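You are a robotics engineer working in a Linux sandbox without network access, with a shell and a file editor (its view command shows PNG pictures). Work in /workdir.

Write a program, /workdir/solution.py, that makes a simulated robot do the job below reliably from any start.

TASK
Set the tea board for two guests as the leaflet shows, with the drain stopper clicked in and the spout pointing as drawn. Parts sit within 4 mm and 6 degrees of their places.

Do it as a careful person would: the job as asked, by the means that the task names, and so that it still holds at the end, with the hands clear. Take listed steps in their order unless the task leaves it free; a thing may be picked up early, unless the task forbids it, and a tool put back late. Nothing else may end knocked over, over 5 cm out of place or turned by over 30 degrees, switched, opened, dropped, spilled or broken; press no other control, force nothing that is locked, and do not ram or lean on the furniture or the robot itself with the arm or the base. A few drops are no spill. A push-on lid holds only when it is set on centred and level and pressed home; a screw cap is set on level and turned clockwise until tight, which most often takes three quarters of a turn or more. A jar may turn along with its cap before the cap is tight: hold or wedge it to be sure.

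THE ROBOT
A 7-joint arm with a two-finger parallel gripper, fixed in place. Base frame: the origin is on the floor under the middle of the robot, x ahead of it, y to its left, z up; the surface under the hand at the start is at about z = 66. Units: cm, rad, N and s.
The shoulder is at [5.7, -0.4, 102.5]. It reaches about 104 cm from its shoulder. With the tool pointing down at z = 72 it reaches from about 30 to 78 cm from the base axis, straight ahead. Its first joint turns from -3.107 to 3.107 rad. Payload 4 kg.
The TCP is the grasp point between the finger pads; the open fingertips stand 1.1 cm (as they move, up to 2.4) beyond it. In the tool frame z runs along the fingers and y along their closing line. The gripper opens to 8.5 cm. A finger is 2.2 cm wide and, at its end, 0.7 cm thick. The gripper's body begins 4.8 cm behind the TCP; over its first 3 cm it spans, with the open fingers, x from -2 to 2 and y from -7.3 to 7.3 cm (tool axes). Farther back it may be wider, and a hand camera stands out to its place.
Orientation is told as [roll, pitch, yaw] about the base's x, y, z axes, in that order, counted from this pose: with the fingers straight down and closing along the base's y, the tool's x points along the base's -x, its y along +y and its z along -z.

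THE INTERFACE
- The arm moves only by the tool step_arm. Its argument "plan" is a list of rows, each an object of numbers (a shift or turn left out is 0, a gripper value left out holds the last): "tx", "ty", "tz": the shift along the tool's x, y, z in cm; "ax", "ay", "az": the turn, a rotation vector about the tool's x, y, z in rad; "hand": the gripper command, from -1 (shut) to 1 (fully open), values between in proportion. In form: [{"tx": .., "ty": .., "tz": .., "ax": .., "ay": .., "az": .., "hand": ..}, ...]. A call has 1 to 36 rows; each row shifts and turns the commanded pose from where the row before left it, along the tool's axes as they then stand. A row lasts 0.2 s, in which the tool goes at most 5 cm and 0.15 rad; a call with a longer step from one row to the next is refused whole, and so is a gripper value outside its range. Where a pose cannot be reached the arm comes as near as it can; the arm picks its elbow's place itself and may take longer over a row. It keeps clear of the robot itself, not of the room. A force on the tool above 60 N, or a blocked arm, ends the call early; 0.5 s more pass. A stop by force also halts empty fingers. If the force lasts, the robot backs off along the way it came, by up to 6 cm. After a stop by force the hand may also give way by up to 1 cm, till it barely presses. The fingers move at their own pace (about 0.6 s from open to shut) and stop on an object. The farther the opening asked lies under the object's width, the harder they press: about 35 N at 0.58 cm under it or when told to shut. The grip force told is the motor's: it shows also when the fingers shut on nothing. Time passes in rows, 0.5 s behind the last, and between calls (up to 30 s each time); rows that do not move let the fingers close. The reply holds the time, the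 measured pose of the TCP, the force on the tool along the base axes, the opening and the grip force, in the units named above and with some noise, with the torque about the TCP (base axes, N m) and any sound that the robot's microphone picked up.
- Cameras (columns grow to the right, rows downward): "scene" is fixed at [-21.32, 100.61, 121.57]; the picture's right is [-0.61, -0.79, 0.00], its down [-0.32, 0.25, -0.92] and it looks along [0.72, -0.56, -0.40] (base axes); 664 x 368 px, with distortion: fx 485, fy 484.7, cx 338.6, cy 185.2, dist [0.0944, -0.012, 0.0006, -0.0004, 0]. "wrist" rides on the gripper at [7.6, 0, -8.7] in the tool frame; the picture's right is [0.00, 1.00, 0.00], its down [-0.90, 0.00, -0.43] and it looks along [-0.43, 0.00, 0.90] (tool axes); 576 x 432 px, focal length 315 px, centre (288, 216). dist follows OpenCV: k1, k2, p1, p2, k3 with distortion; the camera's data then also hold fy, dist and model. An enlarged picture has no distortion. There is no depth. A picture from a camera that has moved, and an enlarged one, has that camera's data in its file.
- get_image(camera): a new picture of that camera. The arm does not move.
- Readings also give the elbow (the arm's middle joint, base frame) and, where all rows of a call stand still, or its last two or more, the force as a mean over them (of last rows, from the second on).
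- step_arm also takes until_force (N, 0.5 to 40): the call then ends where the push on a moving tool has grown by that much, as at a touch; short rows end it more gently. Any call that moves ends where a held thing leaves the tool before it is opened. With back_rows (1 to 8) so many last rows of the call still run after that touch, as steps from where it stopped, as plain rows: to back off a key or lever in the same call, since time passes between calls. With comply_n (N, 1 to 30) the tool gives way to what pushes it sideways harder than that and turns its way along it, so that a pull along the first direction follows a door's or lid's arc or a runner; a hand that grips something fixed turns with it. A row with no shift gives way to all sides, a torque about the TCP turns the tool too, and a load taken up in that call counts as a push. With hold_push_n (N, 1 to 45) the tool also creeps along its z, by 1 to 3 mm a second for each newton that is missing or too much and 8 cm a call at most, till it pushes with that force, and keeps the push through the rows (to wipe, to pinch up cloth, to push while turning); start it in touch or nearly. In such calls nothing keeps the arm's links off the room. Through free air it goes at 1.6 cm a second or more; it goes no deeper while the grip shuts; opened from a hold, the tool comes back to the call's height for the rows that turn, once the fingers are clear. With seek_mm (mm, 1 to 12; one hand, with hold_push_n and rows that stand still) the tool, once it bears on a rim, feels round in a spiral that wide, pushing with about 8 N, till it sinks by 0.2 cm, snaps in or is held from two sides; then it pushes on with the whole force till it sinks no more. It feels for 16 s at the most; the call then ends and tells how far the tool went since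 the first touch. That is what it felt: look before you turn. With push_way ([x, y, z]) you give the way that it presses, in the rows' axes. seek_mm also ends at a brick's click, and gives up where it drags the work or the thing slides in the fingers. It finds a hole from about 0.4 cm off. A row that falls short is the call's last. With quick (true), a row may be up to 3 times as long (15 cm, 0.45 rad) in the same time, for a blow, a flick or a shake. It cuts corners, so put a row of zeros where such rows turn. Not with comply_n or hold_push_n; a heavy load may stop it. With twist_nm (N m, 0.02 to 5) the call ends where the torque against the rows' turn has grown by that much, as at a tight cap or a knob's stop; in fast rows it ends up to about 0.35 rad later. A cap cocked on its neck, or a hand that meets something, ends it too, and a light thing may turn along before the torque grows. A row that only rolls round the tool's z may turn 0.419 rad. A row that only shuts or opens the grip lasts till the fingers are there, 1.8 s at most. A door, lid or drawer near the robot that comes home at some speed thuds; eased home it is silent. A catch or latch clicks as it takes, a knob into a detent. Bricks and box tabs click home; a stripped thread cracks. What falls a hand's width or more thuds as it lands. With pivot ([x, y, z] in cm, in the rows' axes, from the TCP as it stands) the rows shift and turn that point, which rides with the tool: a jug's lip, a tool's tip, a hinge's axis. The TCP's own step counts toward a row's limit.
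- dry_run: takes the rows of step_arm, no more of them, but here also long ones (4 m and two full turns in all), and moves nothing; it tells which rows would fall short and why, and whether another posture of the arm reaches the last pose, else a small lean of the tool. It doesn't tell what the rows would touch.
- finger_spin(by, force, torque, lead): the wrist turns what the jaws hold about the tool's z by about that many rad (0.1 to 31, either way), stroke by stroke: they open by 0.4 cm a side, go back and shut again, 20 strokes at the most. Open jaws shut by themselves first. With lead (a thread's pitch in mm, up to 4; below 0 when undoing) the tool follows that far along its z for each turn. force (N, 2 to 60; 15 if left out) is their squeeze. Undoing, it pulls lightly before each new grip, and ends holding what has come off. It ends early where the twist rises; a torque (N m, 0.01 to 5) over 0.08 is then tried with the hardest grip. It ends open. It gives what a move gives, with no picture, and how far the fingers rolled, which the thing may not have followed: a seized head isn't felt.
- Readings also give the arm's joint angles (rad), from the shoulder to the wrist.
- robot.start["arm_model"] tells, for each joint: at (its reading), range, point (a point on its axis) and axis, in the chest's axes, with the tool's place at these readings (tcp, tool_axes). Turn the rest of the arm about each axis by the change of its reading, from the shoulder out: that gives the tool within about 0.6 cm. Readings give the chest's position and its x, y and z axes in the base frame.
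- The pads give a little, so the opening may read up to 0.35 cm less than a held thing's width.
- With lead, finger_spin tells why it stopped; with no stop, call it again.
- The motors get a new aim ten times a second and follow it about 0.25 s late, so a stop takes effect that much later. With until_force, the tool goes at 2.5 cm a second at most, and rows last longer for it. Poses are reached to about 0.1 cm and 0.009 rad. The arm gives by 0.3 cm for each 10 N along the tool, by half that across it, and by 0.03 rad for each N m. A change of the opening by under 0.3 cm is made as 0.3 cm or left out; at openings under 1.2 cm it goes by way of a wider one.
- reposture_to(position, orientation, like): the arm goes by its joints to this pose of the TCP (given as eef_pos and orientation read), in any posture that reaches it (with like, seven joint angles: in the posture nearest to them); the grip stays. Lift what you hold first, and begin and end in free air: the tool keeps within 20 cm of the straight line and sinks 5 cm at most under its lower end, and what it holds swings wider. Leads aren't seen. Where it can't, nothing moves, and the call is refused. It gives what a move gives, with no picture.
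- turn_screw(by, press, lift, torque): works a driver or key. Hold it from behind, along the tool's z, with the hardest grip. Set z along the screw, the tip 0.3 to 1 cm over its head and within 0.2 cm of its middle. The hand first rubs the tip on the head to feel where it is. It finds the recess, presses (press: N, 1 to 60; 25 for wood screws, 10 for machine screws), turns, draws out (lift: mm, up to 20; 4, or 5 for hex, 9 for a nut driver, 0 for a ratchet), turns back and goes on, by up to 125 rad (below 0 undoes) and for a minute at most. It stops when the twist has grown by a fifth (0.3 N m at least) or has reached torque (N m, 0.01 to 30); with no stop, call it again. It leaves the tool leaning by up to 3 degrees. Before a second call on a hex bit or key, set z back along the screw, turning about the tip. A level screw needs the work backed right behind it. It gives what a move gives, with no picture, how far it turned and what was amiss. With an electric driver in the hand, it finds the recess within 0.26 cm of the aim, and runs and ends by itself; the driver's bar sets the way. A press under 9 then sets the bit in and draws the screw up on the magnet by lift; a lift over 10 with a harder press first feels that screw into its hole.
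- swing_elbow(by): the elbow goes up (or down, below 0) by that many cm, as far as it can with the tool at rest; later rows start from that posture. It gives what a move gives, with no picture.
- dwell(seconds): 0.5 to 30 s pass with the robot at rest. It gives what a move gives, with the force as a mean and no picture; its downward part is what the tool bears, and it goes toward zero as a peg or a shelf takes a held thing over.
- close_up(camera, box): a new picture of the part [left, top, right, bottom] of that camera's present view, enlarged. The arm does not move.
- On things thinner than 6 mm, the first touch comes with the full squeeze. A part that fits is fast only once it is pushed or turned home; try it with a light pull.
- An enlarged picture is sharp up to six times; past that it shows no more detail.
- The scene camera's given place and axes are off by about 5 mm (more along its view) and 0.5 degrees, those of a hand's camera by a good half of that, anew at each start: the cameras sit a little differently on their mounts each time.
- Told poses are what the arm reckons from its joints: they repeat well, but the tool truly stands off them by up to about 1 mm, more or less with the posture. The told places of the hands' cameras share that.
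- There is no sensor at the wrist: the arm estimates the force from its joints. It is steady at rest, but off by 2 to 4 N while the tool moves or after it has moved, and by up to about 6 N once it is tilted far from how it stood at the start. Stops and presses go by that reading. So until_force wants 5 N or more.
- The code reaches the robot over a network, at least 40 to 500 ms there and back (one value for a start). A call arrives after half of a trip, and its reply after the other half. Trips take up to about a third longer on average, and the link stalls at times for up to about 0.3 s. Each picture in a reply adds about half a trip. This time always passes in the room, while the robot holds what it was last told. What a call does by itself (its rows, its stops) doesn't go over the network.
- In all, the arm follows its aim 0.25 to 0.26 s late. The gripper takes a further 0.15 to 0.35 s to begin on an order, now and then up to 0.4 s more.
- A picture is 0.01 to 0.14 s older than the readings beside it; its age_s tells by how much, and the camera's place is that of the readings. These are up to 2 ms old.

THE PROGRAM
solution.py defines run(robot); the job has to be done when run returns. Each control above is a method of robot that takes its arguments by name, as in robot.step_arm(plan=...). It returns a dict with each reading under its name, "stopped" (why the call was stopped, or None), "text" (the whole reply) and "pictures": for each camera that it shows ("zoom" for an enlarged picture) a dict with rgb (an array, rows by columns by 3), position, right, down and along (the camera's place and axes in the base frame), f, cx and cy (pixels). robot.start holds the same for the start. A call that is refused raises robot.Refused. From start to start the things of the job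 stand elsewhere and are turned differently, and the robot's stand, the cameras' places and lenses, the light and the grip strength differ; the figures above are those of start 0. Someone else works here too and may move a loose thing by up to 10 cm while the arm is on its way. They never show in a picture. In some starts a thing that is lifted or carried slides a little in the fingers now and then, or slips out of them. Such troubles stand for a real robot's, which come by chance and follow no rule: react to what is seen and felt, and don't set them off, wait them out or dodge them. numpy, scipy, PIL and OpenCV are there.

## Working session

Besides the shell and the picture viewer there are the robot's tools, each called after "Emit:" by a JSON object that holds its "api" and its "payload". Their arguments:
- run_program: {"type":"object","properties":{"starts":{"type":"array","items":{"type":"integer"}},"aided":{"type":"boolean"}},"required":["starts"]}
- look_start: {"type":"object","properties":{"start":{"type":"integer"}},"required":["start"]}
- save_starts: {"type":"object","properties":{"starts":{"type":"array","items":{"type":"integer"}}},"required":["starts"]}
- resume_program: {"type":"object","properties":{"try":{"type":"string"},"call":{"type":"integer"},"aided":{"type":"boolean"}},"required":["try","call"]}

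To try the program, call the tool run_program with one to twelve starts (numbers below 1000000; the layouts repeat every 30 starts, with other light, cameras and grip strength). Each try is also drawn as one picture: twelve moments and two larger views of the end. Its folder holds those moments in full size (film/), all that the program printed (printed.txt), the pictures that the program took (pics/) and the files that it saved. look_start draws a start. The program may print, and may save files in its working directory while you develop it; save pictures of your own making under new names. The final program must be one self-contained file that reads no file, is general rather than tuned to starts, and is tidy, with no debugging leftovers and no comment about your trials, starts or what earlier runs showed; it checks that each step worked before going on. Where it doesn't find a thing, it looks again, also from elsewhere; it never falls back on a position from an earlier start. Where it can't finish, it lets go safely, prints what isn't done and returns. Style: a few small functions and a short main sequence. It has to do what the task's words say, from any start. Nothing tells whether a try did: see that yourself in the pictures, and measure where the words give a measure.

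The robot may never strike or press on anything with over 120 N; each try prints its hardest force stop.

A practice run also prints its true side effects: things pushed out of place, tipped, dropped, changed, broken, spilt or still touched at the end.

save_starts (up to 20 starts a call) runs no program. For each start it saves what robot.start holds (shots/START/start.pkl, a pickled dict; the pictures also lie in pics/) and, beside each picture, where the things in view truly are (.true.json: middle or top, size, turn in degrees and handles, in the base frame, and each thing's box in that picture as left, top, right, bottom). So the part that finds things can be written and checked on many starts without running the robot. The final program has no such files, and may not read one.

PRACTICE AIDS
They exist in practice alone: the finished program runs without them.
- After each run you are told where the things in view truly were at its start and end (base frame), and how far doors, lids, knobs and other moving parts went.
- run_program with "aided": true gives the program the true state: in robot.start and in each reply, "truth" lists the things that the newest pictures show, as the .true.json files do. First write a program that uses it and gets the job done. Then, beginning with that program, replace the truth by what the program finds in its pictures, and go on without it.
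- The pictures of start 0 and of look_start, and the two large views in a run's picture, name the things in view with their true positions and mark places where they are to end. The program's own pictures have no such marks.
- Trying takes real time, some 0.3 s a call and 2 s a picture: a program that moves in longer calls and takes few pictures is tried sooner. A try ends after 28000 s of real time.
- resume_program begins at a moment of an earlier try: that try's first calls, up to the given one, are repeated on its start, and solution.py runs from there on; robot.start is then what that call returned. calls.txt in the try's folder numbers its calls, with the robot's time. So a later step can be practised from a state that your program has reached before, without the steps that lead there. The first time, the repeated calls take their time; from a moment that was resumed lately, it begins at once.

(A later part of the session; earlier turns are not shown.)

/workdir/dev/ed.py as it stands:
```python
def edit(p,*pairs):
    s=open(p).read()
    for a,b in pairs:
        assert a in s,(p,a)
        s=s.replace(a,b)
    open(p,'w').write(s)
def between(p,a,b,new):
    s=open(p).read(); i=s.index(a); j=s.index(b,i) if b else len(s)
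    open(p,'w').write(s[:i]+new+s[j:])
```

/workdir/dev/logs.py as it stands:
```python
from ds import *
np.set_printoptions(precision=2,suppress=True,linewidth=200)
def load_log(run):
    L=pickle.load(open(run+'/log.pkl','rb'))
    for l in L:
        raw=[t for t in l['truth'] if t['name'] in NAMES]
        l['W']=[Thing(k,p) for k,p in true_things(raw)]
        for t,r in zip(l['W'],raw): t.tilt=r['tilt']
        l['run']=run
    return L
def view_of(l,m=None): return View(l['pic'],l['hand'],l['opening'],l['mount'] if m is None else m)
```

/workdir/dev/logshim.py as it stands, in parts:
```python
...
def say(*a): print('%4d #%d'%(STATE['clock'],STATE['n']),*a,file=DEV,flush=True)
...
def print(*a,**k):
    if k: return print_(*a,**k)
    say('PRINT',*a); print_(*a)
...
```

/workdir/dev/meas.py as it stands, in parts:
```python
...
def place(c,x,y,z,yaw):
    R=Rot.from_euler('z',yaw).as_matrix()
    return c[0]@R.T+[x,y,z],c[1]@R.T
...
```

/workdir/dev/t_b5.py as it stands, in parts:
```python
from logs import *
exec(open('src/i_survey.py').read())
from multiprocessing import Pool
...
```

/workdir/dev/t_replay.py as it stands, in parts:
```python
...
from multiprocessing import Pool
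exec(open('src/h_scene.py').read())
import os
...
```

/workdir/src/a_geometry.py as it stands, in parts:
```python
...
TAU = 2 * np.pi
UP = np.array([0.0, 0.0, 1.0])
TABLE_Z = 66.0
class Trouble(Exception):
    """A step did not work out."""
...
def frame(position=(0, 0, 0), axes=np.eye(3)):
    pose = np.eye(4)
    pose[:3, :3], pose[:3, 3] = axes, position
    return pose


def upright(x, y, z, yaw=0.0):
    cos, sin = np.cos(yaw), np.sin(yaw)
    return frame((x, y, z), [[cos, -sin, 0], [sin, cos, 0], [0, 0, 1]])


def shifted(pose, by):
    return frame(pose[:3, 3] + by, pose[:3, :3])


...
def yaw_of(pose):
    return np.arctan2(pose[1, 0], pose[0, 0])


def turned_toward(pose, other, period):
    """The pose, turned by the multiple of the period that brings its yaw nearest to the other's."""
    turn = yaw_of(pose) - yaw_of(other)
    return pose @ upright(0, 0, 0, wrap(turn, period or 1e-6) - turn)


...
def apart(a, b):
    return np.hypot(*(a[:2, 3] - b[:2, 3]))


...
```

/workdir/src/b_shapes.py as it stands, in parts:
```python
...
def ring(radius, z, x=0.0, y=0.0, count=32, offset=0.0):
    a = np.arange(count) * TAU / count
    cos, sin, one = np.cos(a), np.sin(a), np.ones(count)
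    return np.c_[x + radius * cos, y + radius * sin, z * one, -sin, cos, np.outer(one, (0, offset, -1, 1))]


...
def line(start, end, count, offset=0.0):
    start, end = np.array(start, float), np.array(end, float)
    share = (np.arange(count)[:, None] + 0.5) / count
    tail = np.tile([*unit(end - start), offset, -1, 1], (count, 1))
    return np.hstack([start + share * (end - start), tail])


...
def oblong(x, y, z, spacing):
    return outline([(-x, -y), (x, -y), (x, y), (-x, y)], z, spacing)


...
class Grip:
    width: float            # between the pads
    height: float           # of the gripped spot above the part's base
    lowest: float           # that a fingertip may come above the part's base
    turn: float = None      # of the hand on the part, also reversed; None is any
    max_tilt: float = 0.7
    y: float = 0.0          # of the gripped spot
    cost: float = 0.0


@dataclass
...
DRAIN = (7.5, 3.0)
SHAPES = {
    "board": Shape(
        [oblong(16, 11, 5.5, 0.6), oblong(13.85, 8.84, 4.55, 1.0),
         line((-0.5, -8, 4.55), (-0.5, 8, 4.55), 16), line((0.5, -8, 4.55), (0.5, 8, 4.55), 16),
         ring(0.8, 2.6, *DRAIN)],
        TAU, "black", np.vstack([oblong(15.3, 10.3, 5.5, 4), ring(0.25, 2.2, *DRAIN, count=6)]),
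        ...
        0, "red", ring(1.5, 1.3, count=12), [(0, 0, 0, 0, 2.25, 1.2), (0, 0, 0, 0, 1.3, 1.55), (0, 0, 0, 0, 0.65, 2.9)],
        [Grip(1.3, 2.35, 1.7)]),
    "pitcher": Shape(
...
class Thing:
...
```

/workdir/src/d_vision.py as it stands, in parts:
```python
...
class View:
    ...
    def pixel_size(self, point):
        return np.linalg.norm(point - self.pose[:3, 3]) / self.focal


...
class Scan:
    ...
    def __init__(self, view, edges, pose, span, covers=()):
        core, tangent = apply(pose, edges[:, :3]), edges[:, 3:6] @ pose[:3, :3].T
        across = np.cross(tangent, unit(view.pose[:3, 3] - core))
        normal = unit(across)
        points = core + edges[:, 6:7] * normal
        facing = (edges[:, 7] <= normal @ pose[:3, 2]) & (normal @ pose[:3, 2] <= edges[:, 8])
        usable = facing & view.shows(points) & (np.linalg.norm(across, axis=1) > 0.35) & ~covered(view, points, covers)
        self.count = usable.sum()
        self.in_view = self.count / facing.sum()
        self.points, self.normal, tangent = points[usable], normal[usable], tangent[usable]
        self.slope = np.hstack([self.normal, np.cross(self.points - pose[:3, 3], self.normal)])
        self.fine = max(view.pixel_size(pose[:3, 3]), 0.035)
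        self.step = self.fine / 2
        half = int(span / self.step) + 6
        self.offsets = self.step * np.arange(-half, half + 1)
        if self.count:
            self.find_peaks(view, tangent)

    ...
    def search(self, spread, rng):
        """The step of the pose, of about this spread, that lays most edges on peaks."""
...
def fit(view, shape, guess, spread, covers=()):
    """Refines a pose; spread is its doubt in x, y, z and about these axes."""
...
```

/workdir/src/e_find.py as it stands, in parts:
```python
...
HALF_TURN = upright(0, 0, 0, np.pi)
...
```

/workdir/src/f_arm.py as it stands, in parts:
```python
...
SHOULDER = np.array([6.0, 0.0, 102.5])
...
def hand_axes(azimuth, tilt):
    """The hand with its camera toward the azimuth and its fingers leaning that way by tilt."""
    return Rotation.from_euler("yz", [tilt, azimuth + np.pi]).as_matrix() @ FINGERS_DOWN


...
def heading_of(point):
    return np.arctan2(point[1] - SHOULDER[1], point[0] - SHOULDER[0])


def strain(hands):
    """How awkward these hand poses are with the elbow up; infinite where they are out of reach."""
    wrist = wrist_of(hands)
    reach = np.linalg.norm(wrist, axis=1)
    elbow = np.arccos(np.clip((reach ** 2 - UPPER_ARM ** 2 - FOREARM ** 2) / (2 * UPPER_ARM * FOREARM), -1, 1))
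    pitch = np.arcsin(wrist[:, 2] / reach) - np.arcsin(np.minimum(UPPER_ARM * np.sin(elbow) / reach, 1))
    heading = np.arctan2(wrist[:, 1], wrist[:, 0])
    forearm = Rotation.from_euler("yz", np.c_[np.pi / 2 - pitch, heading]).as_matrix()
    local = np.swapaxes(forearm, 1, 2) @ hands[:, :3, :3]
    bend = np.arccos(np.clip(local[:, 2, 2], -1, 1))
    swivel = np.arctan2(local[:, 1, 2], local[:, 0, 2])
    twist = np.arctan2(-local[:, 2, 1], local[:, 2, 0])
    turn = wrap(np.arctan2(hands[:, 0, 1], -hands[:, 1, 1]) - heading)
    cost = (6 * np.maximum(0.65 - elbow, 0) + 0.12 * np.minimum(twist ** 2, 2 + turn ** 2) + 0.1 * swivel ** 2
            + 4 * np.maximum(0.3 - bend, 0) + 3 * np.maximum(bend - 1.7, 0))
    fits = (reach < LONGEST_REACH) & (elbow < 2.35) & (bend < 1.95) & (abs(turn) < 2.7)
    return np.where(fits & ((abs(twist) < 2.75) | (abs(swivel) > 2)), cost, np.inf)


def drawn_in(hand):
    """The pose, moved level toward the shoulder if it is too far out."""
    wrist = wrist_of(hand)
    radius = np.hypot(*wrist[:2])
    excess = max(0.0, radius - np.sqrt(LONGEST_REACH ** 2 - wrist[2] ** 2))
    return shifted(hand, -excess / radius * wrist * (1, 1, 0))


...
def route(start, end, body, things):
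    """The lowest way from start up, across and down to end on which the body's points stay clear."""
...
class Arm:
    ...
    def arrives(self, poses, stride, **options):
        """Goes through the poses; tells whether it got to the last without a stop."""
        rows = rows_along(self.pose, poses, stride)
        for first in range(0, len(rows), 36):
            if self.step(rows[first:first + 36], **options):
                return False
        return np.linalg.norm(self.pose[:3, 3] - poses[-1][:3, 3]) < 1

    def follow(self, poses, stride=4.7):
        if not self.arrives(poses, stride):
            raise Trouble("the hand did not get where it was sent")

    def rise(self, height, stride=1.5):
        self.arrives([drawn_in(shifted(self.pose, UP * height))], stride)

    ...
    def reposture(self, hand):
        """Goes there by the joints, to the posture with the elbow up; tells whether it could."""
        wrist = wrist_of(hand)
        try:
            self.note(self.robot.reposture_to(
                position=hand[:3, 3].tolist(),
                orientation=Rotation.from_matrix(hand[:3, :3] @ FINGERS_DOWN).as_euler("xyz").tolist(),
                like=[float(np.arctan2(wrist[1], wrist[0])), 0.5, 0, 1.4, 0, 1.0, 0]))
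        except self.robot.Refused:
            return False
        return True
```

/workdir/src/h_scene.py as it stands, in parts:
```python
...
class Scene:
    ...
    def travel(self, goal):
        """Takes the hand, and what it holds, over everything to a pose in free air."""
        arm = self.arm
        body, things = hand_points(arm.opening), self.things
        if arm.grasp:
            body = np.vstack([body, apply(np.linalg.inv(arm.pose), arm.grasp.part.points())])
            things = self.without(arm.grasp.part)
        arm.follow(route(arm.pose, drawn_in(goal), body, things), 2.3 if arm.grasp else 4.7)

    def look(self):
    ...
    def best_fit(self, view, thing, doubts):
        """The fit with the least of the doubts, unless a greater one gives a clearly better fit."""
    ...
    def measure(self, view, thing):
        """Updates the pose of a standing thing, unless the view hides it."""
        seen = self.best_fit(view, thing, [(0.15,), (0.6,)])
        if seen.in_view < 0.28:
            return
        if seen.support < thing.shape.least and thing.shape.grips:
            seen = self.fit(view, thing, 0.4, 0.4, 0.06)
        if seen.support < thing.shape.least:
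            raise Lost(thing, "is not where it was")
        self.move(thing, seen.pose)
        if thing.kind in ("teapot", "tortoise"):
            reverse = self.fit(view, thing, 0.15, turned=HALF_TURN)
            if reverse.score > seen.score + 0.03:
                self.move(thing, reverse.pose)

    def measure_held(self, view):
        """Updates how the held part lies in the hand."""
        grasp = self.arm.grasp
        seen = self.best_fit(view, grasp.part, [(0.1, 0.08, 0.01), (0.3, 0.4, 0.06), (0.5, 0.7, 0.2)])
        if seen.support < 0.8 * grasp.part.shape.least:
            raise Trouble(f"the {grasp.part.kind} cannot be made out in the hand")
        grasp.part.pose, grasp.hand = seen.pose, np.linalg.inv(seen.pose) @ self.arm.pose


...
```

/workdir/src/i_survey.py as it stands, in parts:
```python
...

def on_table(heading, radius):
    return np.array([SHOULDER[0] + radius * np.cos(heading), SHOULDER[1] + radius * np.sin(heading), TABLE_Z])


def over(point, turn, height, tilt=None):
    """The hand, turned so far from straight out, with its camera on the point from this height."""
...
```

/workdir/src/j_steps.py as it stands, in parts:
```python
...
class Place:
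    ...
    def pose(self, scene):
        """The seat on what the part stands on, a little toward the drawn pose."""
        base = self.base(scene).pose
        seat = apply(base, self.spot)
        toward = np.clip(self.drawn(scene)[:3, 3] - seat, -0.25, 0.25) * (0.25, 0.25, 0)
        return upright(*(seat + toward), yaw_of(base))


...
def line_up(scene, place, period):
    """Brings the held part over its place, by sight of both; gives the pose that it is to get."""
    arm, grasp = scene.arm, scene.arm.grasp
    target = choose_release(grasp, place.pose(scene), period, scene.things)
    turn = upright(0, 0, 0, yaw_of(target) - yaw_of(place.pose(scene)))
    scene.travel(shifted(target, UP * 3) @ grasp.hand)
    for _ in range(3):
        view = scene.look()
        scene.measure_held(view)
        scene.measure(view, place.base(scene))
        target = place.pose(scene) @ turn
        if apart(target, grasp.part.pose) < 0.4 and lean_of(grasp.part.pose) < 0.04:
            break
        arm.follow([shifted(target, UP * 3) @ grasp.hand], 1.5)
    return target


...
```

View /workdir/m.png

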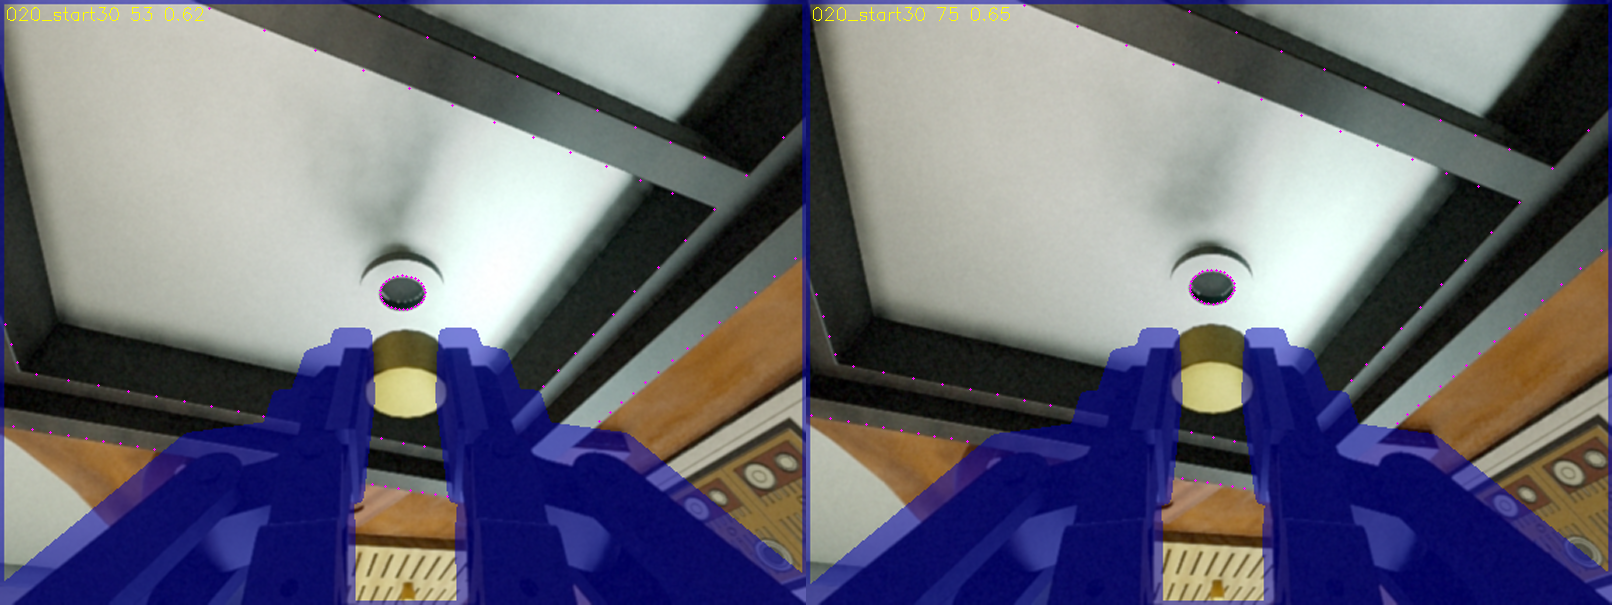

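```bash
cd /workdir && export OMP_NUM_THREADS=1 && cat > dev/t_bar.py <<'E'
from logs import *
D=[]
for run in sorted(glob.glob('runs/020_*')+glob.glob('runs/017_*')):
    for l in load_log(run):
        if l['tag']=='line_up' and l['held']=='stopper':
            D.append((view_of(l),[p for k,p in l['things'] if k=='board'][0],[Thing(k,p) for k,p in l['things'] if k=='stopper']))
import copy
def ev(w=0.5,z=4.55,ix=13.85,iy=8.84,iz=4.55,r=0.8,rz=2.6,oz=5.5):
    sh=copy.copy(SHAPES['board']); sh.edges=np.vstack([oblong(16,11,oz,.6),oblong(ix,iy,iz,1.),line((-w,-8,z),(-w,8,z),16),line((w,-8,z),(w,8,z),16),ring(r,rz,*DRAIN)])
    s=[fit(v,sh,p,(.15,.15,.03,0,0,.008),c).support for v,p,c in D]
    return np.mean(s),np.sort(s)[:3]
print(len(D),ev())
for k,vals in dict(w=(.42,.46,.54),z=(4.45,4.5,4.6,4.65),ix=(13.8,13.9),iy=(8.8,8.9),iz=(4.5,4.6,4.65),r=(.76,.84),rz=(2.5,2.55,2.65,2.7),oz=(5.45,5.55)).items():
    for x in vals: print(k,x,*ev(**{k:x}))
E
python3 dev/t_bar.py
```

```text
19 (np.float64(0.8492597778219425), array([0.48, 0.64, 0.81]))
w 0.42 0.7869474717738529 [0.53 0.61 0.73]
w 0.46 0.8453161158058626 [0.55 0.67 0.8 ]
w 0.54 0.8038667140706073 [0.45 0.56 0.77]
z 4.45 0.8512882454683116 [0.57 0.67 0.79]
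z 4.5 0.852901165177888 [0.56 0.66 0.8 ]
z 4.6 0.8405453487269692 [0.42 0.63 0.81]
z 4.65 0.8326951826877202 [0.44 0.61 0.8 ]
ix 13.8 0.8692061401856384 [0.58 0.68 0.82]
ix 13.9 0.8225695901633326 [0.44 0.61 0.77]
iy 8.8 0.8396082904546847 [0.47 0.64 0.81]
iy 8.9 0.825290540432868 [0.52 0.6  0.78]
iz 4.5 0.8685294573983541 [0.51 0.69 0.84]
iz 4.6 0.8278323974921765 [0.43 0.61 0.79]
iz 4.65 0.8097565721744565 [0.34 0.57 0.78]
r 0.76 0.8551430496935464 [0.55 0.67 0.84]
r 0.84 0.7975805348568915 [0.44 0.55 0.75]
rz 2.5 0.8069267863240637 [0.41 0.5  0.77]
rz 2.55 0.8327639036020781 [0.43 0.61 0.79]
rz 2.65 0.8560598756430472 [0.54 0.64 0.83]
rz 2.7 0.8461448321644333 [0.49 0.62 0.81]
oz 5.45 0.790237375492007 [0.41 0.5  0.74]
oz 5.55 0.8875277678692909 [0.67 0.79 0.84]
```

```bash
cd /workdir && export OMP_NUM_THREADS=1 && cat > dev/t_bar2.py <<'E'
from logs import *
D=[]
for run in sorted(glob.glob('runs/020_*')):
    for l in load_log(run):
        if l['tag']=='line_up' and l['held'] in('stopper','grate','teapot','coaster'):
            D.append((view_of(l),[p for k,p in l['things'] if k=='board'][0],[Thing(k,p) for k,p in l['things'] if k not in('board','leaflet')],[t.pose for t in l['W'] if t.kind=='board']))
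sh=SHAPES['board']; rng=np.random.default_rng(0); T=[];F=[];E=[]
for v,p,c,w in D:
    f=fit(v,sh,p,(.15,.15,.03,0,0,.008),c)
    if f.in_view<0.28: continue
    T.append(f.support); E.append(apart(f.pose,p))
    for _ in range(3):
        a=rng.uniform(0,TAU); F.append(fit(v,sh,shifted(p,rng.uniform(2.5,9)*np.array([np.cos(a),np.sin(a),0])),(.6,.6,.03,0,0,.03),c).support)
print(len(T),'true',np.sort(T)[:6],np.mean(T),'false',np.sort(F)[-8:],'move',np.mean(E),np.max(E))
E
python3 dev/t_bar2.py; python3 - <<'E'
import sys; sys.path.insert(0,'dev')
from ed import edit
edit('src/d_vision.py',('self.fine = max(view.pixel_size(pose[:3, 3]), 0.035)','self.fine = max(view.pixel_size(pose[:3, 3]), 0.035, edges[:, 0].max() / 250)'))
E
python3 dev/t_bar2.py
```

```text
10 true [0.48 0.64 0.81 0.87 0.87 0.88] 0.8181898609869155 false [0.37 0.41 0.43 0.44 0.49 0.49 0.5  0.53] move 0.06422468536830694 0.17460993209900408
10 true [0.65 0.75 0.81 0.87 0.87 0.88] 0.8478158364302667 false [0.37 0.42 0.43 0.44 0.5  0.5  0.5  0.54] move 0.06489141270046636 0.17220664652804507
```

```bash
cd /workdir && python3 - <<'E'
import sys; sys.path.insert(0,'dev')
from ed import edit
edit('src/h_scene.py',('''        if thing.kind in ("teapot", "tortoise"):
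            reverse = self.fit(view, thing, 0.15, turned=HALF_TURN)
            if reverse.score > seen.score + 0.03:
''','''        if thing.kind in ("teapot", "tortoise") and not self.arm.grasp:
            reverse = self.fit(view, thing, 0.15, turned=HALF_TURN)
            if reverse.score > seen.score + 0.03 and min(seen.in_view, reverse.in_view) > 0.75:
'''),('''        arm.follow(route(arm.pose, drawn_in(goal), body, things), 2.3 if arm.grasp else 4.7)
''','''        stride = 2.3 if arm.grasp else 4.7
        if not arm.arrives(route(arm.pose, drawn_in(goal), body, things), stride):
            arm.unwind()
            arm.follow(route(arm.pose, drawn_in(goal), body, things), stride)
'''))
edit('src/f_arm.py',('''        except self.robot.Refused:
            return False
        return True
''','''        except self.robot.Refused:
            return False
        return True

    def unwind(self):
        """Gets the joints off their ends: rises, and goes by the joints to an easy posture."""
        for _ in range(8):
            if self.pose[2, 3] < TABLE_Z + 28:
                self.rise(TABLE_Z + 30 - self.pose[2, 3], 3)
        heading = heading_of(self.pose[:3, 3])
        self.reposture(frame(on_table(heading, 48) + 32 * UP, hand_axes(heading, 0.2)))
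'''),('''def strain(hands):''','''def on_table(heading, radius):
    return np.array([SHOULDER[0] + radius * np.cos(heading), SHOULDER[1] + radius * np.sin(heading), TABLE_Z])


def strain(hands):'''))
edit('src/i_survey.py',('''def on_table(heading, radius):
    return np.array([SHOULDER[0] + radius * np.cos(heading), SHOULDER[1] + radius * np.sin(heading), TABLE_Z])


''',''))
edit('src/j_steps.py',('''    turn = upright(0, 0, 0, yaw_of(target) - yaw_of(place.pose(scene)))
''',''),('''        target = place.pose(scene) @ turn
''','''        target = turned_toward(place.pose(scene), target, period)
'''))
E
cat > dev/windshim.py <<'E'


# ---- test only: overwind the wrist once while a part is held
_lu=line_up; WOUND=[]
def line_up(scene,place,period):
    t=_lu(scene,place,period)
    if place.kind in ('lid','stopper') and place.kind not in WOUND:
        WOUND.append(place.kind); arm=scene.arm; s=1 if place.kind=='lid' else -1
        arm.rise(8)
        for _ in range(7):
            p=arm.grasp.part.pose
            if not arm.arrives([p@upright(0,0,0,s*0.9)@arm.grasp.hand],2): break
        say('WOUND',STATE['joints']); raise Trouble('wound up')
    return t
E
dev/build.sh dev/logshim.py dev/windshim.py
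```

```text
(no output)
```

Emit:
{"api": "run_program", "payload": {"starts": [31], "aided": true}}

```text
start 31: the program ran to its end; ended at 800 s after 374 calls; force stops 0; side effects: none; picture: runs/021_start31/film.png
truly, at the start (base frame, cm): draining tea board middle [55.5, 37.0, 68.7], turned -90.0 degrees; bamboo grate middle [52.3, 69.7, 67.4], turned 49.0 degrees; twin coaster middle [60.6, 10.3, 66.6], turned -90.0 degrees; tall aroma cup middle [38.9, 50.7, 68.6], turned -78.0 degrees; wide tasting cup middle [38.6, 33.8, 67.5], turned -89.0 degrees; bamboo grate middle [76.4, -8.0, 67.4], turned -92.0 degrees; twin coaster middle [74.5, 18.3, 66.6], turned -94.0 degrees; tall aroma cup middle [38.5, 43.8, 68.6], turned -79.0 degrees; wide tasting cup middle [39.6, 24.2, 67.5], turned -5.0 degrees; clay teapot middle [51.5, 12.1, 68.5], turned -90.0 degrees; clay teapot lid middle [44.1, 9.0, 67.4], turned -90.0 degrees; sharing pitcher middle [60.9, 0.3, 69.3], turned -93.0 degrees; leaf sieve middle [48.6, -2.2, 67.3], turned 56.0 degrees; clay tortoise middle [58.2, -10.1, 67.3], turned 0.0 degrees; drain stopper middle [39.5, 16.9, 66.9], turned 88.0 degrees
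truly, at the end (base frame, cm): draining tea board middle [55.5, 37.0, 68.7], turned -90.0 degrees; bamboo grate middle [55.4, 29.6, 71.9], turned 90.0 degrees; twin coaster middle [50.0, 44.3, 72.1], turned -90.0 degrees; tall aroma cup middle [50.0, 47.0, 75.0], turned -69.0 degrees; wide tasting cup middle [50.0, 41.7, 73.9], turned -90.0 degrees; bamboo grate middle [55.5, 44.4, 71.9], turned -90.0 degrees; twin coaster middle [50.0, 29.8, 72.1], turned -90.0 degrees; tall aroma cup middle [50.1, 32.4, 75.0], turned -59.0 degrees; wide tasting cup middle [50.1, 27.0, 73.9], turned 5.0 degrees; clay teapot middle [60.7, 44.5, 74.0], turned -90.0 degrees; clay teapot lid middle [60.8, 44.5, 77.2], turned 177.0 degrees; sharing pitcher middle [61.0, 33.0, 74.8], turned -63.0 degrees; leaf sieve middle [61.1, 33.0, 77.8], turned 126.0 degrees; clay tortoise middle [60.5, 25.8, 72.7], turned -90.0 degrees; drain stopper middle [58.5, 29.5, 69.1], turned 87.0 degrees; leaflet middle [85.6, 48.5, 79.3], turned -81.0 degrees
wound up
wound up
the lid does not sit right
worst 14 wide cup 0.20 stopper 0.05 stopper 0.00 stopper 0.00
```

```bash
cd /workdir && grep -n -E "WOUND|SHORT|STOPPED|PRINT|pick (lid|stopper)|touch.*|held lid|sits lid|sits_right lid|line_up teapot" runs/021_start31/dev.txt | cut -c1-250 | head -60; grep -n reposture runs/021_start31/calls.txt
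```

```text
14:  95 #32 pick stopper [39.7  16.83 66.  ] grip 0.0 tilt -0.15 cost 1.2 gap 1.8
18: 133 #46 SHORT ['out of reach, approached as far as the arm can: row 5 (row 5: joint 7 at its end (1 is at the shoulder); short by 0.2 cm and 0.07 rad)'] [1.148, 1.496, 1.836, 1.391, -1.557, 1.696, -3.061]
19: 134 #47 SHORT ['out of reach, approached as far as the arm can: row 1 (row 1: joint 7 at its end (1 is at the shoulder); short by 0.0 cm and 0.052 rad)'] [1.147, 1.496, 1.834, 1.391, -1.555, 1.696, -3.061]
20: 135 #48 SHORT ['out of reach, approached as far as the arm can: row 1 (row 1: joint 7 at its end (1 is at the shoulder); short by 0.0 cm and 0.052 rad)'] [1.147, 1.496, 1.834, 1.391, -1.555, 1.696, -3.061]
21: 135 #48 WOUND [1.147, 1.496, 1.834, 1.391, -1.555, 1.696, -3.061]
22: 135 #48 PRINT wound up
23: 137 #49 SHORT ['out of reach, approached as far as the arm can: row 4 (row 4: joint 7 at its end (1 is at the shoulder); short by 0.9 cm and 0.0 rad)'] [1.154, 1.429, 1.808, 1.375, -1.489, 1.682, -3.058]
24: 138 #50 SHORT ['out of reach, approached as far as the arm can: row 1 (row 1: joint 7 at its end (1 is at the shoulder); short by 0.7 cm and 0.07 rad)'] [1.154, 1.431, 1.808, 1.377, -1.489, 1.682, -3.058]
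25: 139 #51 SHORT ['out of reach, approached as far as the arm can: row 1 (row 1: joint 7 at its end (1 is at the shoulder); short by 0.5 cm and 0.07 rad)'] [1.154, 1.429, 1.808, 1.377, -1.489, 1.682, -3.058]
26: 140 #52 SHORT ['out of reach, approached as far as the arm can: row 1 (row 1: joint 7 at its end (1 is at the shoulder); short by 0.9 cm and 0.0 rad)'] [1.148, 1.421, 1.859, 1.36, -1.494, 1.733, -3.054]
27: 141 #53 SHORT ['out of reach, approached as far as the arm can: row 1 (row 1: joint 7 at its end (1 is at the shoulder); short by 0.8 cm and 0.0 rad)'] [1.141, 1.408, 1.89, 1.332, -1.487, 1.77, -3.058]
28: 143 #54 SHORT ['out of reach, approached as far as the arm can: row 1 (row 1: joint 7 at its end (1 is at the shoulder); short by 1.0 cm and 0.017 rad)'] [1.138, 1.382, 1.904, 1.314, -1.473, 1.791, -3.058]
29: 144 #55 SHORT ['out of reach, approached as far as the arm can: row 2 (row 2: joint 7 at its end (1 is at the shoulder); short by 1.1 cm and 0.0 rad)'] [1.094, 1.417, 2.072, 1.272, -1.571, 1.944, -3.06]
30: 146 #56 SHORT ['out of reach, approached as far as the arm can: row 2 (row 2: joint 6, 7 at its end (1 is at the shoulder); short by 0.9 cm and 0.017 rad)'] [1.056, 1.433, 2.19, 1.248, -1.642, 2.049, -3.061]
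32: 173 #64 pick stopper [39.82 16.76 66.  ] grip 0.0 tilt -0.15 cost 1.2 gap 1.8
36: 195 #75     touch True [ 0.01 -0.01  0.33] [ 0.46  1.17 -0.13  0.96  0.13  1.16 -0.05]
46: 256 #100     touch True [-0.1   0.05 -0.04] [ 0.75  1.05 -0.01  1.14  0.1   0.81 -0.48]
55: 297 #117     touch True [-0.07 -0.13  0.04] [-0.09  1.11 -0.72  1.48  0.3   0.65  1.25]
64: 333 #135     touch True [-0.05 -0.05  0.05] [ 0.56  1.16 -0.26  0.91  0.23  0.96  0.27]
73: 372 #153     touch True [ 0.06  0.08 -0.03] [ 0.45  1.03  0.03  1.19 -0.04  0.94 -0.41]
82: 408 #171     touch True [ 0.06  0.01 -0.01] [ 0.51  1.06 -0.08  1.01  0.08  1.07 -0.06]
87: 419 #178 pick lid [44.28  8.96 66.  ] grip 0.0 tilt -0.15 cost 2.5 gap 1.8
89: 440 #187     held lid ok ['0.80/0.6', '0.80/0.6', '0.80/0.6'] moved [ 0.03 -0.03 -0.01] lean 0.4 err [ 0.08 -0.07  0.02] yaw -0.0 true tilt 0 w 1.29
90: 440 #187     line_up teapot ok ['0.69/0.6', '0.71/0.6'] moved [-0.05 -0.1  -0.  ] err [ 0.07 -0.1   0.  ] yaw -1.0 true tilt 0
91: 446 #189 SHORT ['out of reach, approached as far as the arm can: row 13 (row 13: joint 4 at its end (1 is at the shoulder); short by 0.2 cm and 0.07 rad)'] [0.621, 1.288, 0.332, 0.033, -0.476, 1.847, -1.332]
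92: 448 #190 SHORT ['out of reach, approached as far as the arm can: row 2 (row 2: joint 4 at its end (1 is at the shoulder); short by 0.2 cm and 0.052 rad)'] [0.62, 1.292, 0.335, 0.026, -0.478, 1.854, -1.267]
93: 449 #191 SHORT ['out of reach, approached as far as the arm can: row 2 (row 2: joint 4 at its end (1 is at the shoulder); short by 0.2 cm and 0.052 rad)'] [0.623, 1.288, 0.347, 0.035, -0.485, 1.855, -1.201]
94: 451 #192 SHORT ['out of reach, approached as far as the arm can: row 2 (row 2: joint 4 at its end (1 is at the shoulder); short by 0.2 cm and 0.052 rad)'] [0.625, 1.29, 0.358, 0.031, -0.494, 1.861, -1.133]
95: 453 #193 SHORT ['out of reach, approached as far as the arm can: row 3 (row 3: joint 4 at its end (1 is at the shoulder); short by 0.3 cm and 0.07 rad)'] [0.632, 1.288, 0.457, 0.033, -0.583, 1.869, -1.014]
96: 455 #194 SHORT ['out of reach, approached as far as the arm can: row 3 (row 3: joint 4 at its end (1 is at the shoulder); short by 0.2 cm and 0.07 rad)'] [0.634, 1.292, 0.517, 0.026, -0.637, 1.88, -0.895]
97: 457 #195 SHORT ['out of reach, approached as far as the arm can: row 3 (row 3: joint 4 at its end (1 is at the shoulder); short by 0.2 cm and 0.07 rad)'] [0.642, 1.288, 0.604, 0.035, -0.71, 1.885, -0.778]
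98: 457 #195 WOUND [0.642, 1.288, 0.604, 0.035, -0.71, 1.885, -0.778]
99: 457 #195 PRINT wound up
101: 478 #203 pick lid [44.37  8.77 66.  ] grip 0.0 tilt -0.15 cost 2.5 gap 1.8
103: 499 #212     held lid ok ['0.75/0.6', '0.75/0.6', '0.87/0.6'] moved [0.03 0.13 0.16] lean 4.9 err [0.09 0.07 0.08] yaw 0.0 true tilt 0 w 1.29
104: 499 #212     line_up teapot ok ['0.72/0.6', '0.72/0.6'] moved [-0.01 -0.01 -0.  ] err [ 0.06 -0.1   0.  ] yaw -0.8 true tilt 0
105: 501 #214     held lid ok ['0.76/0.5', '0.79/0.5', '0.71/0.6'] moved [ 0.02 -0.02 -0.02] lean 0.3 err [ 0.03 -0.1   0.4 ] yaw -0.0 true tilt 5 w 1.29
106: 501 #214     line_up teapot ok ['0.69/0.6', '0.69/0.6'] moved [ 0.01 -0.03 -0.  ] err [ 0.06 -0.13 -0.  ] yaw -1.0 true tilt 0
107: 508 #217     touch True [0.06 0.05 0.2 ] [ 0.86  1.25  0.86  0.63 -0.87  1.45 -1.81]
109: 515 #222     sits_right lid ok ['0.81/1.0', '0.82/1.0'] moved [0.01 0.16 0.  ] err [ 0.02 -0.08  0.  ] yaw -0.0 true tilt 0
110: 515 #222     sits lid False 0.57
111: 515 #222 PRINT the lid does not sit right
114: 523 #226     sits_right lid ok ['0.87/1.0', '0.87/1.0'] moved [-0.03 -0.    0.  ] err [ 0.09 -0.1   0.  ] yaw -0.0 true tilt 0
115: 523 #226     sits lid False 0.56
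116: 523 #226 pick lid [60.89 44.5  75.8 ] grip 0.0 tilt 0.15 cost 2.1 gap 1.8
118: 536 #234     held lid ok ['0.85/0.5', '0.88/0.5', '0.87/0.5'] moved [ 0.11 -0.09  0.  ] lean 0.1 err [ 0.11 -0.03 -0.04] yaw -0.0 true tilt 0 w 1.29
119: 536 #234     line_up teapot ok ['0.83/0.5', '0.84/0.5'] moved [ 0.04  0.1  -0.  ] err [ 0.11 -0.06 -0.  ] yaw -0.3 true tilt 0
120: 543 #237     touch True [0.07 0.01 0.02] [ 0.9   1.11  0.59  0.92 -0.6   1.11  0.29]
122: 550 #242     sits_right lid ok ['0.87/1.0', '0.87/1.0'] moved [0.02 0.02 0.  ] err [ 0.1 -0.1 -0. ] yaw 0.0 true tilt 0
123: 550 #242     sits lid True 0.24
129: 581 #255     touch True [0.02 0.   0.11] [ 0.74  1.15  0.5   0.76 -0.36  1.42  0.81]
138: 616 #273     touch True [0.06 0.1  0.01] [ 0.95  1.08  0.36  1.13 -0.38  1.    1.01]
147: 652 #291     touch True [0.06 0.06 0.07] [ 0.64  0.87  0.21  1.65 -0.51  0.63  1.48]
156: 684 #309     touch True [ 0.04  0.02 -0.02] [ 1.02  1.04  0.56  1.22 -0.56  1.03  0.3 ]
165: 715 #327     touch True [ 0.07 -0.02 -0.  ] [ 0.87  0.89  0.56  1.59 -0.58  0.84  0.44]
174: 750 #345     touch True [ 0.03 -0.03 -0.04] [ 0.98  1.07  0.41  1.   -0.39  1.14  0.62]
183: 783 #363     touch True [ 0.07 -0.05 -0.02] [ 0.84  0.87  0.37  1.48 -0.37  0.86  0.88]
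2:2 8.3 s reposture_to
57:57 156.2 s reposture_to
```

```bash
cd /workdir && python3 - <<'E'
import re,glob
for f in sorted(glob.glob('runs/01[678]_*/dev.txt')+glob.glob('runs/02*/dev.txt')):
    for l in open(f):
        m=re.search(r"held (.*?) (ok|MISSED) \['([-\d.]+)/.*?', '([-\d.]+)/.*?', '([-\d.]+)/",l)
        if m:
            a,b,c=map(float,m.groups()[2:])
            if max(b,c)>a+0.09 or a<0.55: print(f[5:-8],l.strip()[10:190])
E
```

```text
016_start1   held grate ok ['0.76/0.6', '0.93/0.6', '0.79/0.6'] moved [-0.03 -0.3  -0.34] lean 0.4 err [ 0.13 -0.09  0.16] yaw 0.3 true tilt 0 w 1.37
016_start1   held teapot ok ['0.57/0.9', '0.66/0.9', '0.65/0.9'] moved [0.23 0.02 0.13] lean 1.7 err [0.23 0.14 0.19] yaw -0.8 true tilt 0 w 5.89
016_start1    held lid ok ['0.61/0.6', '0.70/0.6', '0.82/0.6'] moved [0.16 0.08 0.23] lean 7.0 err [ 0.22 -0.03  0.27] yaw -0.0 true tilt 1 w 1.28
016_start10   held grate ok ['0.17/0.6', '0.92/0.6', '0.48/0.6'] moved [ 0.08 -0.09 -0.6 ] lean 0.9 err [ 0.09 -0.    0.21] yaw -0.4 true tilt 1 w 1.36
016_start10    held teapot ok ['0.48/0.8', '0.66/0.8', '0.54/0.8'] moved [0.13 0.13 0.23] lean 1.2 err [0.22 0.15 0.2 ] yaw -0.6 true tilt 0 w 5.88
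016_start10    held pitcher ok ['0.51/0.6', '0.87/0.7', '0.87/0.7'] moved [ 0.13 -0.04 -0.61] lean 0.7 err [0.16 0.06 0.12] yaw 0.0 true tilt 0 w 5.36
016_start10    held coaster ok ['0.47/0.9', '0.85/0.9', '0.89/0.9'] moved [ 0.11 -0.1  -0.26] lean 4.5 err [ 0.08 -0.1   0.44] yaw 0.1 true tilt 4 w 5.4
016_start10    held wide cup ok ['0.34/0.7', '0.73/0.7', '0.76/0.7'] moved [-0.04  0.24  0.23] lean 4.4 err [0.1  0.13 0.42] yaw 0.0 true tilt 5 w 4.72
016_start11   held grate ok ['0.44/0.7', '0.93/0.6', '0.93/0.6'] moved [ 0.02  0.03 -0.51] lean 0.4 err [-0.01  0.06  0.11] yaw -0.4 true tilt 0 w 1.4
016_start11    held teapot ok ['0.45/0.8', '0.59/0.8', '0.60/0.8'] moved [0.23 0.11 0.16] lean 1.6 err [0.24 0.2  0.22] yaw -0.7 true tilt 0 w 5.91
016_start3  held stopper ok ['0.88/0.5', '0.97/0.5', '0.99/0.5'] moved [-0.05  0.03 -0.03] lean 1.2 err [-0.08 -0.01 -0.06] yaw -0.0 true tilt 1 w 2.32
016_start4  held stopper ok ['0.83/0.4', '0.99/0.5', '0.99/0.5'] moved [ 0.05 -0.06 -0.13] lean 1.5 err [0.06 0.1  0.17] yaw -0.0 true tilt 0 w 2.3
016_start4    held lid ok ['0.65/0.6', '0.82/0.6', '0.83/0.6'] moved [-0.01  0.1   0.08] lean 2.3 err [0.15 0.05 0.14] yaw -0.0 true tilt 0 w 1.28
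016_start4    held wide cup ok ['0.69/0.7', '0.78/0.7', '0.78/0.7'] moved [ 0.05 -0.01  0.16] lean 0.9 err [-0.02 -0.02 -0.07] yaw -0.0 true tilt 1 w 4.93
016_start5   held teapot ok ['0.51/0.8', '0.68/0.8', '0.68/0.8'] moved [0.12 0.15 0.18] lean 1.6 err [0.25 0.16 0.19] yaw -0.7 true tilt 0 w 5.88
016_start5    held wide cup ok ['0.44/0.7', '0.86/0.7', '0.66/0.7'] moved [-0.12  0.22  0.13] lean 3.8 err [-0.06  0.09  0.18] yaw 0.0 true tilt 5 w 4.72
016_start5    held tall cup ok ['0.80/0.6', '0.90/0.6', '0.91/0.6'] moved [-0.07 -0.    0.07] lean 0.8 err [-0.02 -0.05  0.02] yaw -0.0 true tilt 0 w 3.32
017_start14    held coaster MISSED ['0.33/0.7', '0.38/0.6', '0.40/0.6'] moved [0. 0. 0.] lean 0.5 err [ 0.12 -0.35  0.09] yaw -0.3 true tilt 0 w 5.4
017_start14    held coaster MISSED ['0.34/0.7', '0.40/0.7', '0.31/0.7'] moved [0. 0. 0.] lean 0.4 err [ 0.2  -0.28  0.07] yaw -0.2 true tilt 1 w 5.4
017_start14    held coaster MISSED ['0.35/0.6', '0.36/0.6', '0.35/0.6'] moved [0. 0. 0.] lean 0.1 err [0.12 0.19 0.02] yaw -0.0 true tilt 0 w 5.4
017_start14    held coaster MISSED ['0.35/0.6', '0.33/0.6', '0.30/0.6'] moved [0. 0. 0.] lean 0.1 err [ 0.07  0.01 -0.02] yaw -0.0 true tilt 0 w 5.4
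017_start14    held coaster ok ['0.42/0.6', '0.43/0.6', '0.34/0.7'] moved [ 0.01 -0.02 -0.03] lean 0.4 err [ 0.06  0.03 -0.01] yaw 0.2 true tilt 0 w 5.4
017_start15    held teapot ok ['0.46/0.8', '0.54/0.8', '0.54/0.7'] moved [0.21 0.11 0.19] lean 1.5 err [0.2  0.12 0.23] yaw -0.1 true tilt 0 w 5.88
017_start15    held teapot ok ['0.43/0.8', '0.61/0.8', '0.49/0.7'] moved [0.22 0.15 0.12] lean 1.1 err [0.24 0.08 0.16] yaw -0.8 true tilt 0 w 5.88
017_start15    held teapot ok ['0.44/0.8', '0.64/0.8', '0.72/0.7'] moved [0.31 0.24 0.57] lean 0.8 err [0.37 0.28 0.68] yaw 2.0 true tilt 0 w 5.88
017_start15    held teapot ok ['0.46/0.8', '0.46/0.8', '0.58/0.8'] moved [0.18 0.11 0.23] lean 1.4 err [0.2  0.13 0.27] yaw -0.8 true tilt 0 w 5.88
017_start15    held tortoise ok ['0.45/0.8', '0.41/0.8', '0.19/0.7'] moved [-0.01 -0.03  0.03] lean 0.2 err [0.01 0.02 0.08] yaw 0.3 true tilt 0 w 3.45
017_start16    held teapot ok ['0.59/0.9', '0.67/0.9', '0.68/0.9'] moved [0.06 0.12 0.14] lean 1.2 err [0.03 0.11 0.25] yaw -0.8 true tilt 1 w 6.0
017_start16    held wide cup ok ['0.67/0.7', '0.87/0.7', '0.87/0.7'] moved [ 0.08 -0.21  0.06] lean 2.9 err [-0.07 -0.13  0.14] yaw 0.0 true tilt 4 w 4.92
017_start16    held wide cup ok ['0.76/0.7', '0.89/0.7', '0.89/0.7'] moved [ 0.1   0.07 -0.21] lean 1.4 err [-0.05 -0.03  0.07] yaw 0.0 true tilt 1 w 4.72
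017_start18   held stopper ok ['0.76/0.5', '0.92/0.5', '0.93/0.5'] moved [-0.04 -0.02 -0.18] lean 1.4 err [-0.17  0.02 -0.23] yaw -0.0 true tilt 0 w 2.4
017_start19    held teapot ok ['0.52/0.8', '0.61/0.8', '0.44/0.8'] moved [0.08 0.19 0.21] lean 1.8 err [0.02 0.26 0.26] yaw 0.6 true tilt 0 w 5.83
017_start19    held teapot ok ['0.44/0.6', '0.55/0.6', '0.47/0.6'] moved [ 0.24 -0.01  0.19] lean 1.2 err [0.3  0.11 0.2 ] yaw 0.1 true tilt 0 w 5.89
017_start19    held teapot ok ['0.44/0.6', '0.62/0.7', '0.58/0.7'] moved [0.19 0.1  0.12] lean 1.4 err [0.18 0.17 0.13] yaw 0.1 true tilt 0 w 5.89
017_start19    held lid ok ['0.71/0.6', '0.79/0.6', '0.82/0.5'] moved [-0.14 -0.08  0.24] lean 10.6 err [ 0.03 -0.1   0.29] yaw -0.0 true tilt 0 w 1.28
017_start19    held lid ok ['0.55/0.5', '0.73/0.6', '0.81/0.6'] moved [ 0.09 -0.08 -0.2 ] lean 5.7 err [0.16 0.07 0.67] yaw -0.0 true tilt 10 w 1.28
017_start2   held teapot ok ['0.45/0.8', '0.60/0.8', '0.65/0.8'] moved [0.2  0.1  0.22] lean 1.1 err [0.18 0.1  0.22] yaw -0.5 true tilt 0 w 5.92
017_start2    held teapot ok ['0.45/0.8', '0.70/0.8', '0.69/0.8'] moved [0.22 0.17 0.17] lean 1.5 err [0.09 0.11 0.25] yaw -0.6 true tilt 0 w 5.88
017_start2    held teapot ok ['0.44/0.8', '0.65/0.8', '0.59/0.7'] moved [0.2  0.15 0.21] lean 1.3 err [0.1  0.11 0.26] yaw -0.7 true tilt 0 w 5.88
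017_start2    held lid ok ['0.61/0.6', '0.69/0.6', '0.77/0.6'] moved [ 0.02 -0.13 -0.01] lean 6.6 err [ 0.08 -0.16  0.04] yaw 0.0 true tilt 0 w 1.28
018_start14   held stopper ok ['0.87/0.5', '0.96/0.5', '0.97/0.5'] moved [-0.03  0.01  0.  ] lean 0.4 err [0.12 0.1  0.07] yaw -0.0 true tilt 0 w 2.32
018_start2    held lid ok ['0.72/0.6', '0.84/0.5', '0.86/0.5'] moved [-0.01 -0.03  0.17] lean 4.4 err [ 0.04 -0.14  0.16] yaw 0.0 true tilt 0 w 1.28
020_start30   held stopper ok ['0.87/0.5', '0.99/0.5', '1.00/0.5'] moved [ 0.02 -0.03  0.16] lean 0.9 err [ 0.06 -0.06  0.13] yaw -0.0 true tilt 1 w 2.35
020_start30   held stopper ok ['0.89/0.5', '1.00/0.5', '1.00/0.5'] moved [-0.01 -0.03  0.04] lean 0.1 err [ 0.12 -0.22  0.1 ] yaw -0.0 true tilt 0 w 2.35
020_start32   held grate ok ['0.80/0.6', '0.93/0.6', '0.93/0.6'] moved [-0.02  0.04 -0.46] lean 0.3 err [0.06 0.07 0.08] yaw 0.1 true tilt 0 w 1.4
020_start32    held lid ok ['0.49/0.6', '0.83/0.6', '0.85/0.6'] moved [ 0.04  0.02 -0.5 ] lean 2.3 err [ 0.14 -0.03  0.12] yaw 0.0 true tilt 0 w 1.25
020_start35    held lid ok ['0.72/0.6', '0.77/0.6', '0.82/0.6'] moved [ 0.05  0.08 -0.03] lean 0.3 err [ 0.02 -0.06 -0.03] yaw -0.0 true tilt 0 w 1.29
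020_start37   held grate ok ['0.30/0.6', '0.58/0.6', '0.90/0.6'] moved [ 0.04 -0.12 -0.52] lean 0.3 err [-0.09 -0.14 -0.  ] yaw -0.5 true tilt 0 w 1.36
020_start39  held stopper ok ['0.81/0.5', '0.97/0.5', '0.97/0.5'] moved [ 0.   -0.15 -0.06] lean 1.4 err [-0.04 -0.18 -0.11] yaw -0.0 true tilt 0 w 2.36
020_start39    held sieve ok ['0.54/0.9', '0.55/0.8', '0.55/0.9'] moved [-0.05 -0.12  0.01] lean 0.3 err [-0.04 -0.07  0.05] yaw 0.0 true tilt 0 w 5.68
021_start31    held lid ok ['0.75/0.6', '0.75/0.6', '0.87/0.6'] moved [0.03 0.13 0.16] lean 4.9 err [0.09 0.07 0.08] yaw 0.0 true tilt 0 w 1.29
```

```bash
cd /workdir && python3 - <<'E'
import sys; sys.path.insert(0,'dev')
from ed import edit
edit('src/b_shapes.py',('''    cost: float = 0.0
''','''    cost: float = 0.0
    sway: float = 0.2       # how far the part may lean in the fingers
'''),('[Grip(1.3, 2.35, 1.7)]','[Grip(1.3, 2.35, 1.7, sway=0.025)]'))
edit('src/h_scene.py',('''        grasp = self.arm.grasp
        seen = self.best_fit(view, grasp.part, [(0.1, 0.08, 0.01), (0.3, 0.4, 0.06), (0.5, 0.7, 0.2)])
''','''        grasp, sway = self.arm.grasp, self.arm.grasp.grip.sway
        seen = self.best_fit(view, grasp.part, [(0.1, 0.08, 0.01), (0.3, 0.4, 0.3 * sway), (0.5, 0.7, sway)])
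'''))
E
dev/build.sh dev/logshim.py
```

```text
(no output)
```

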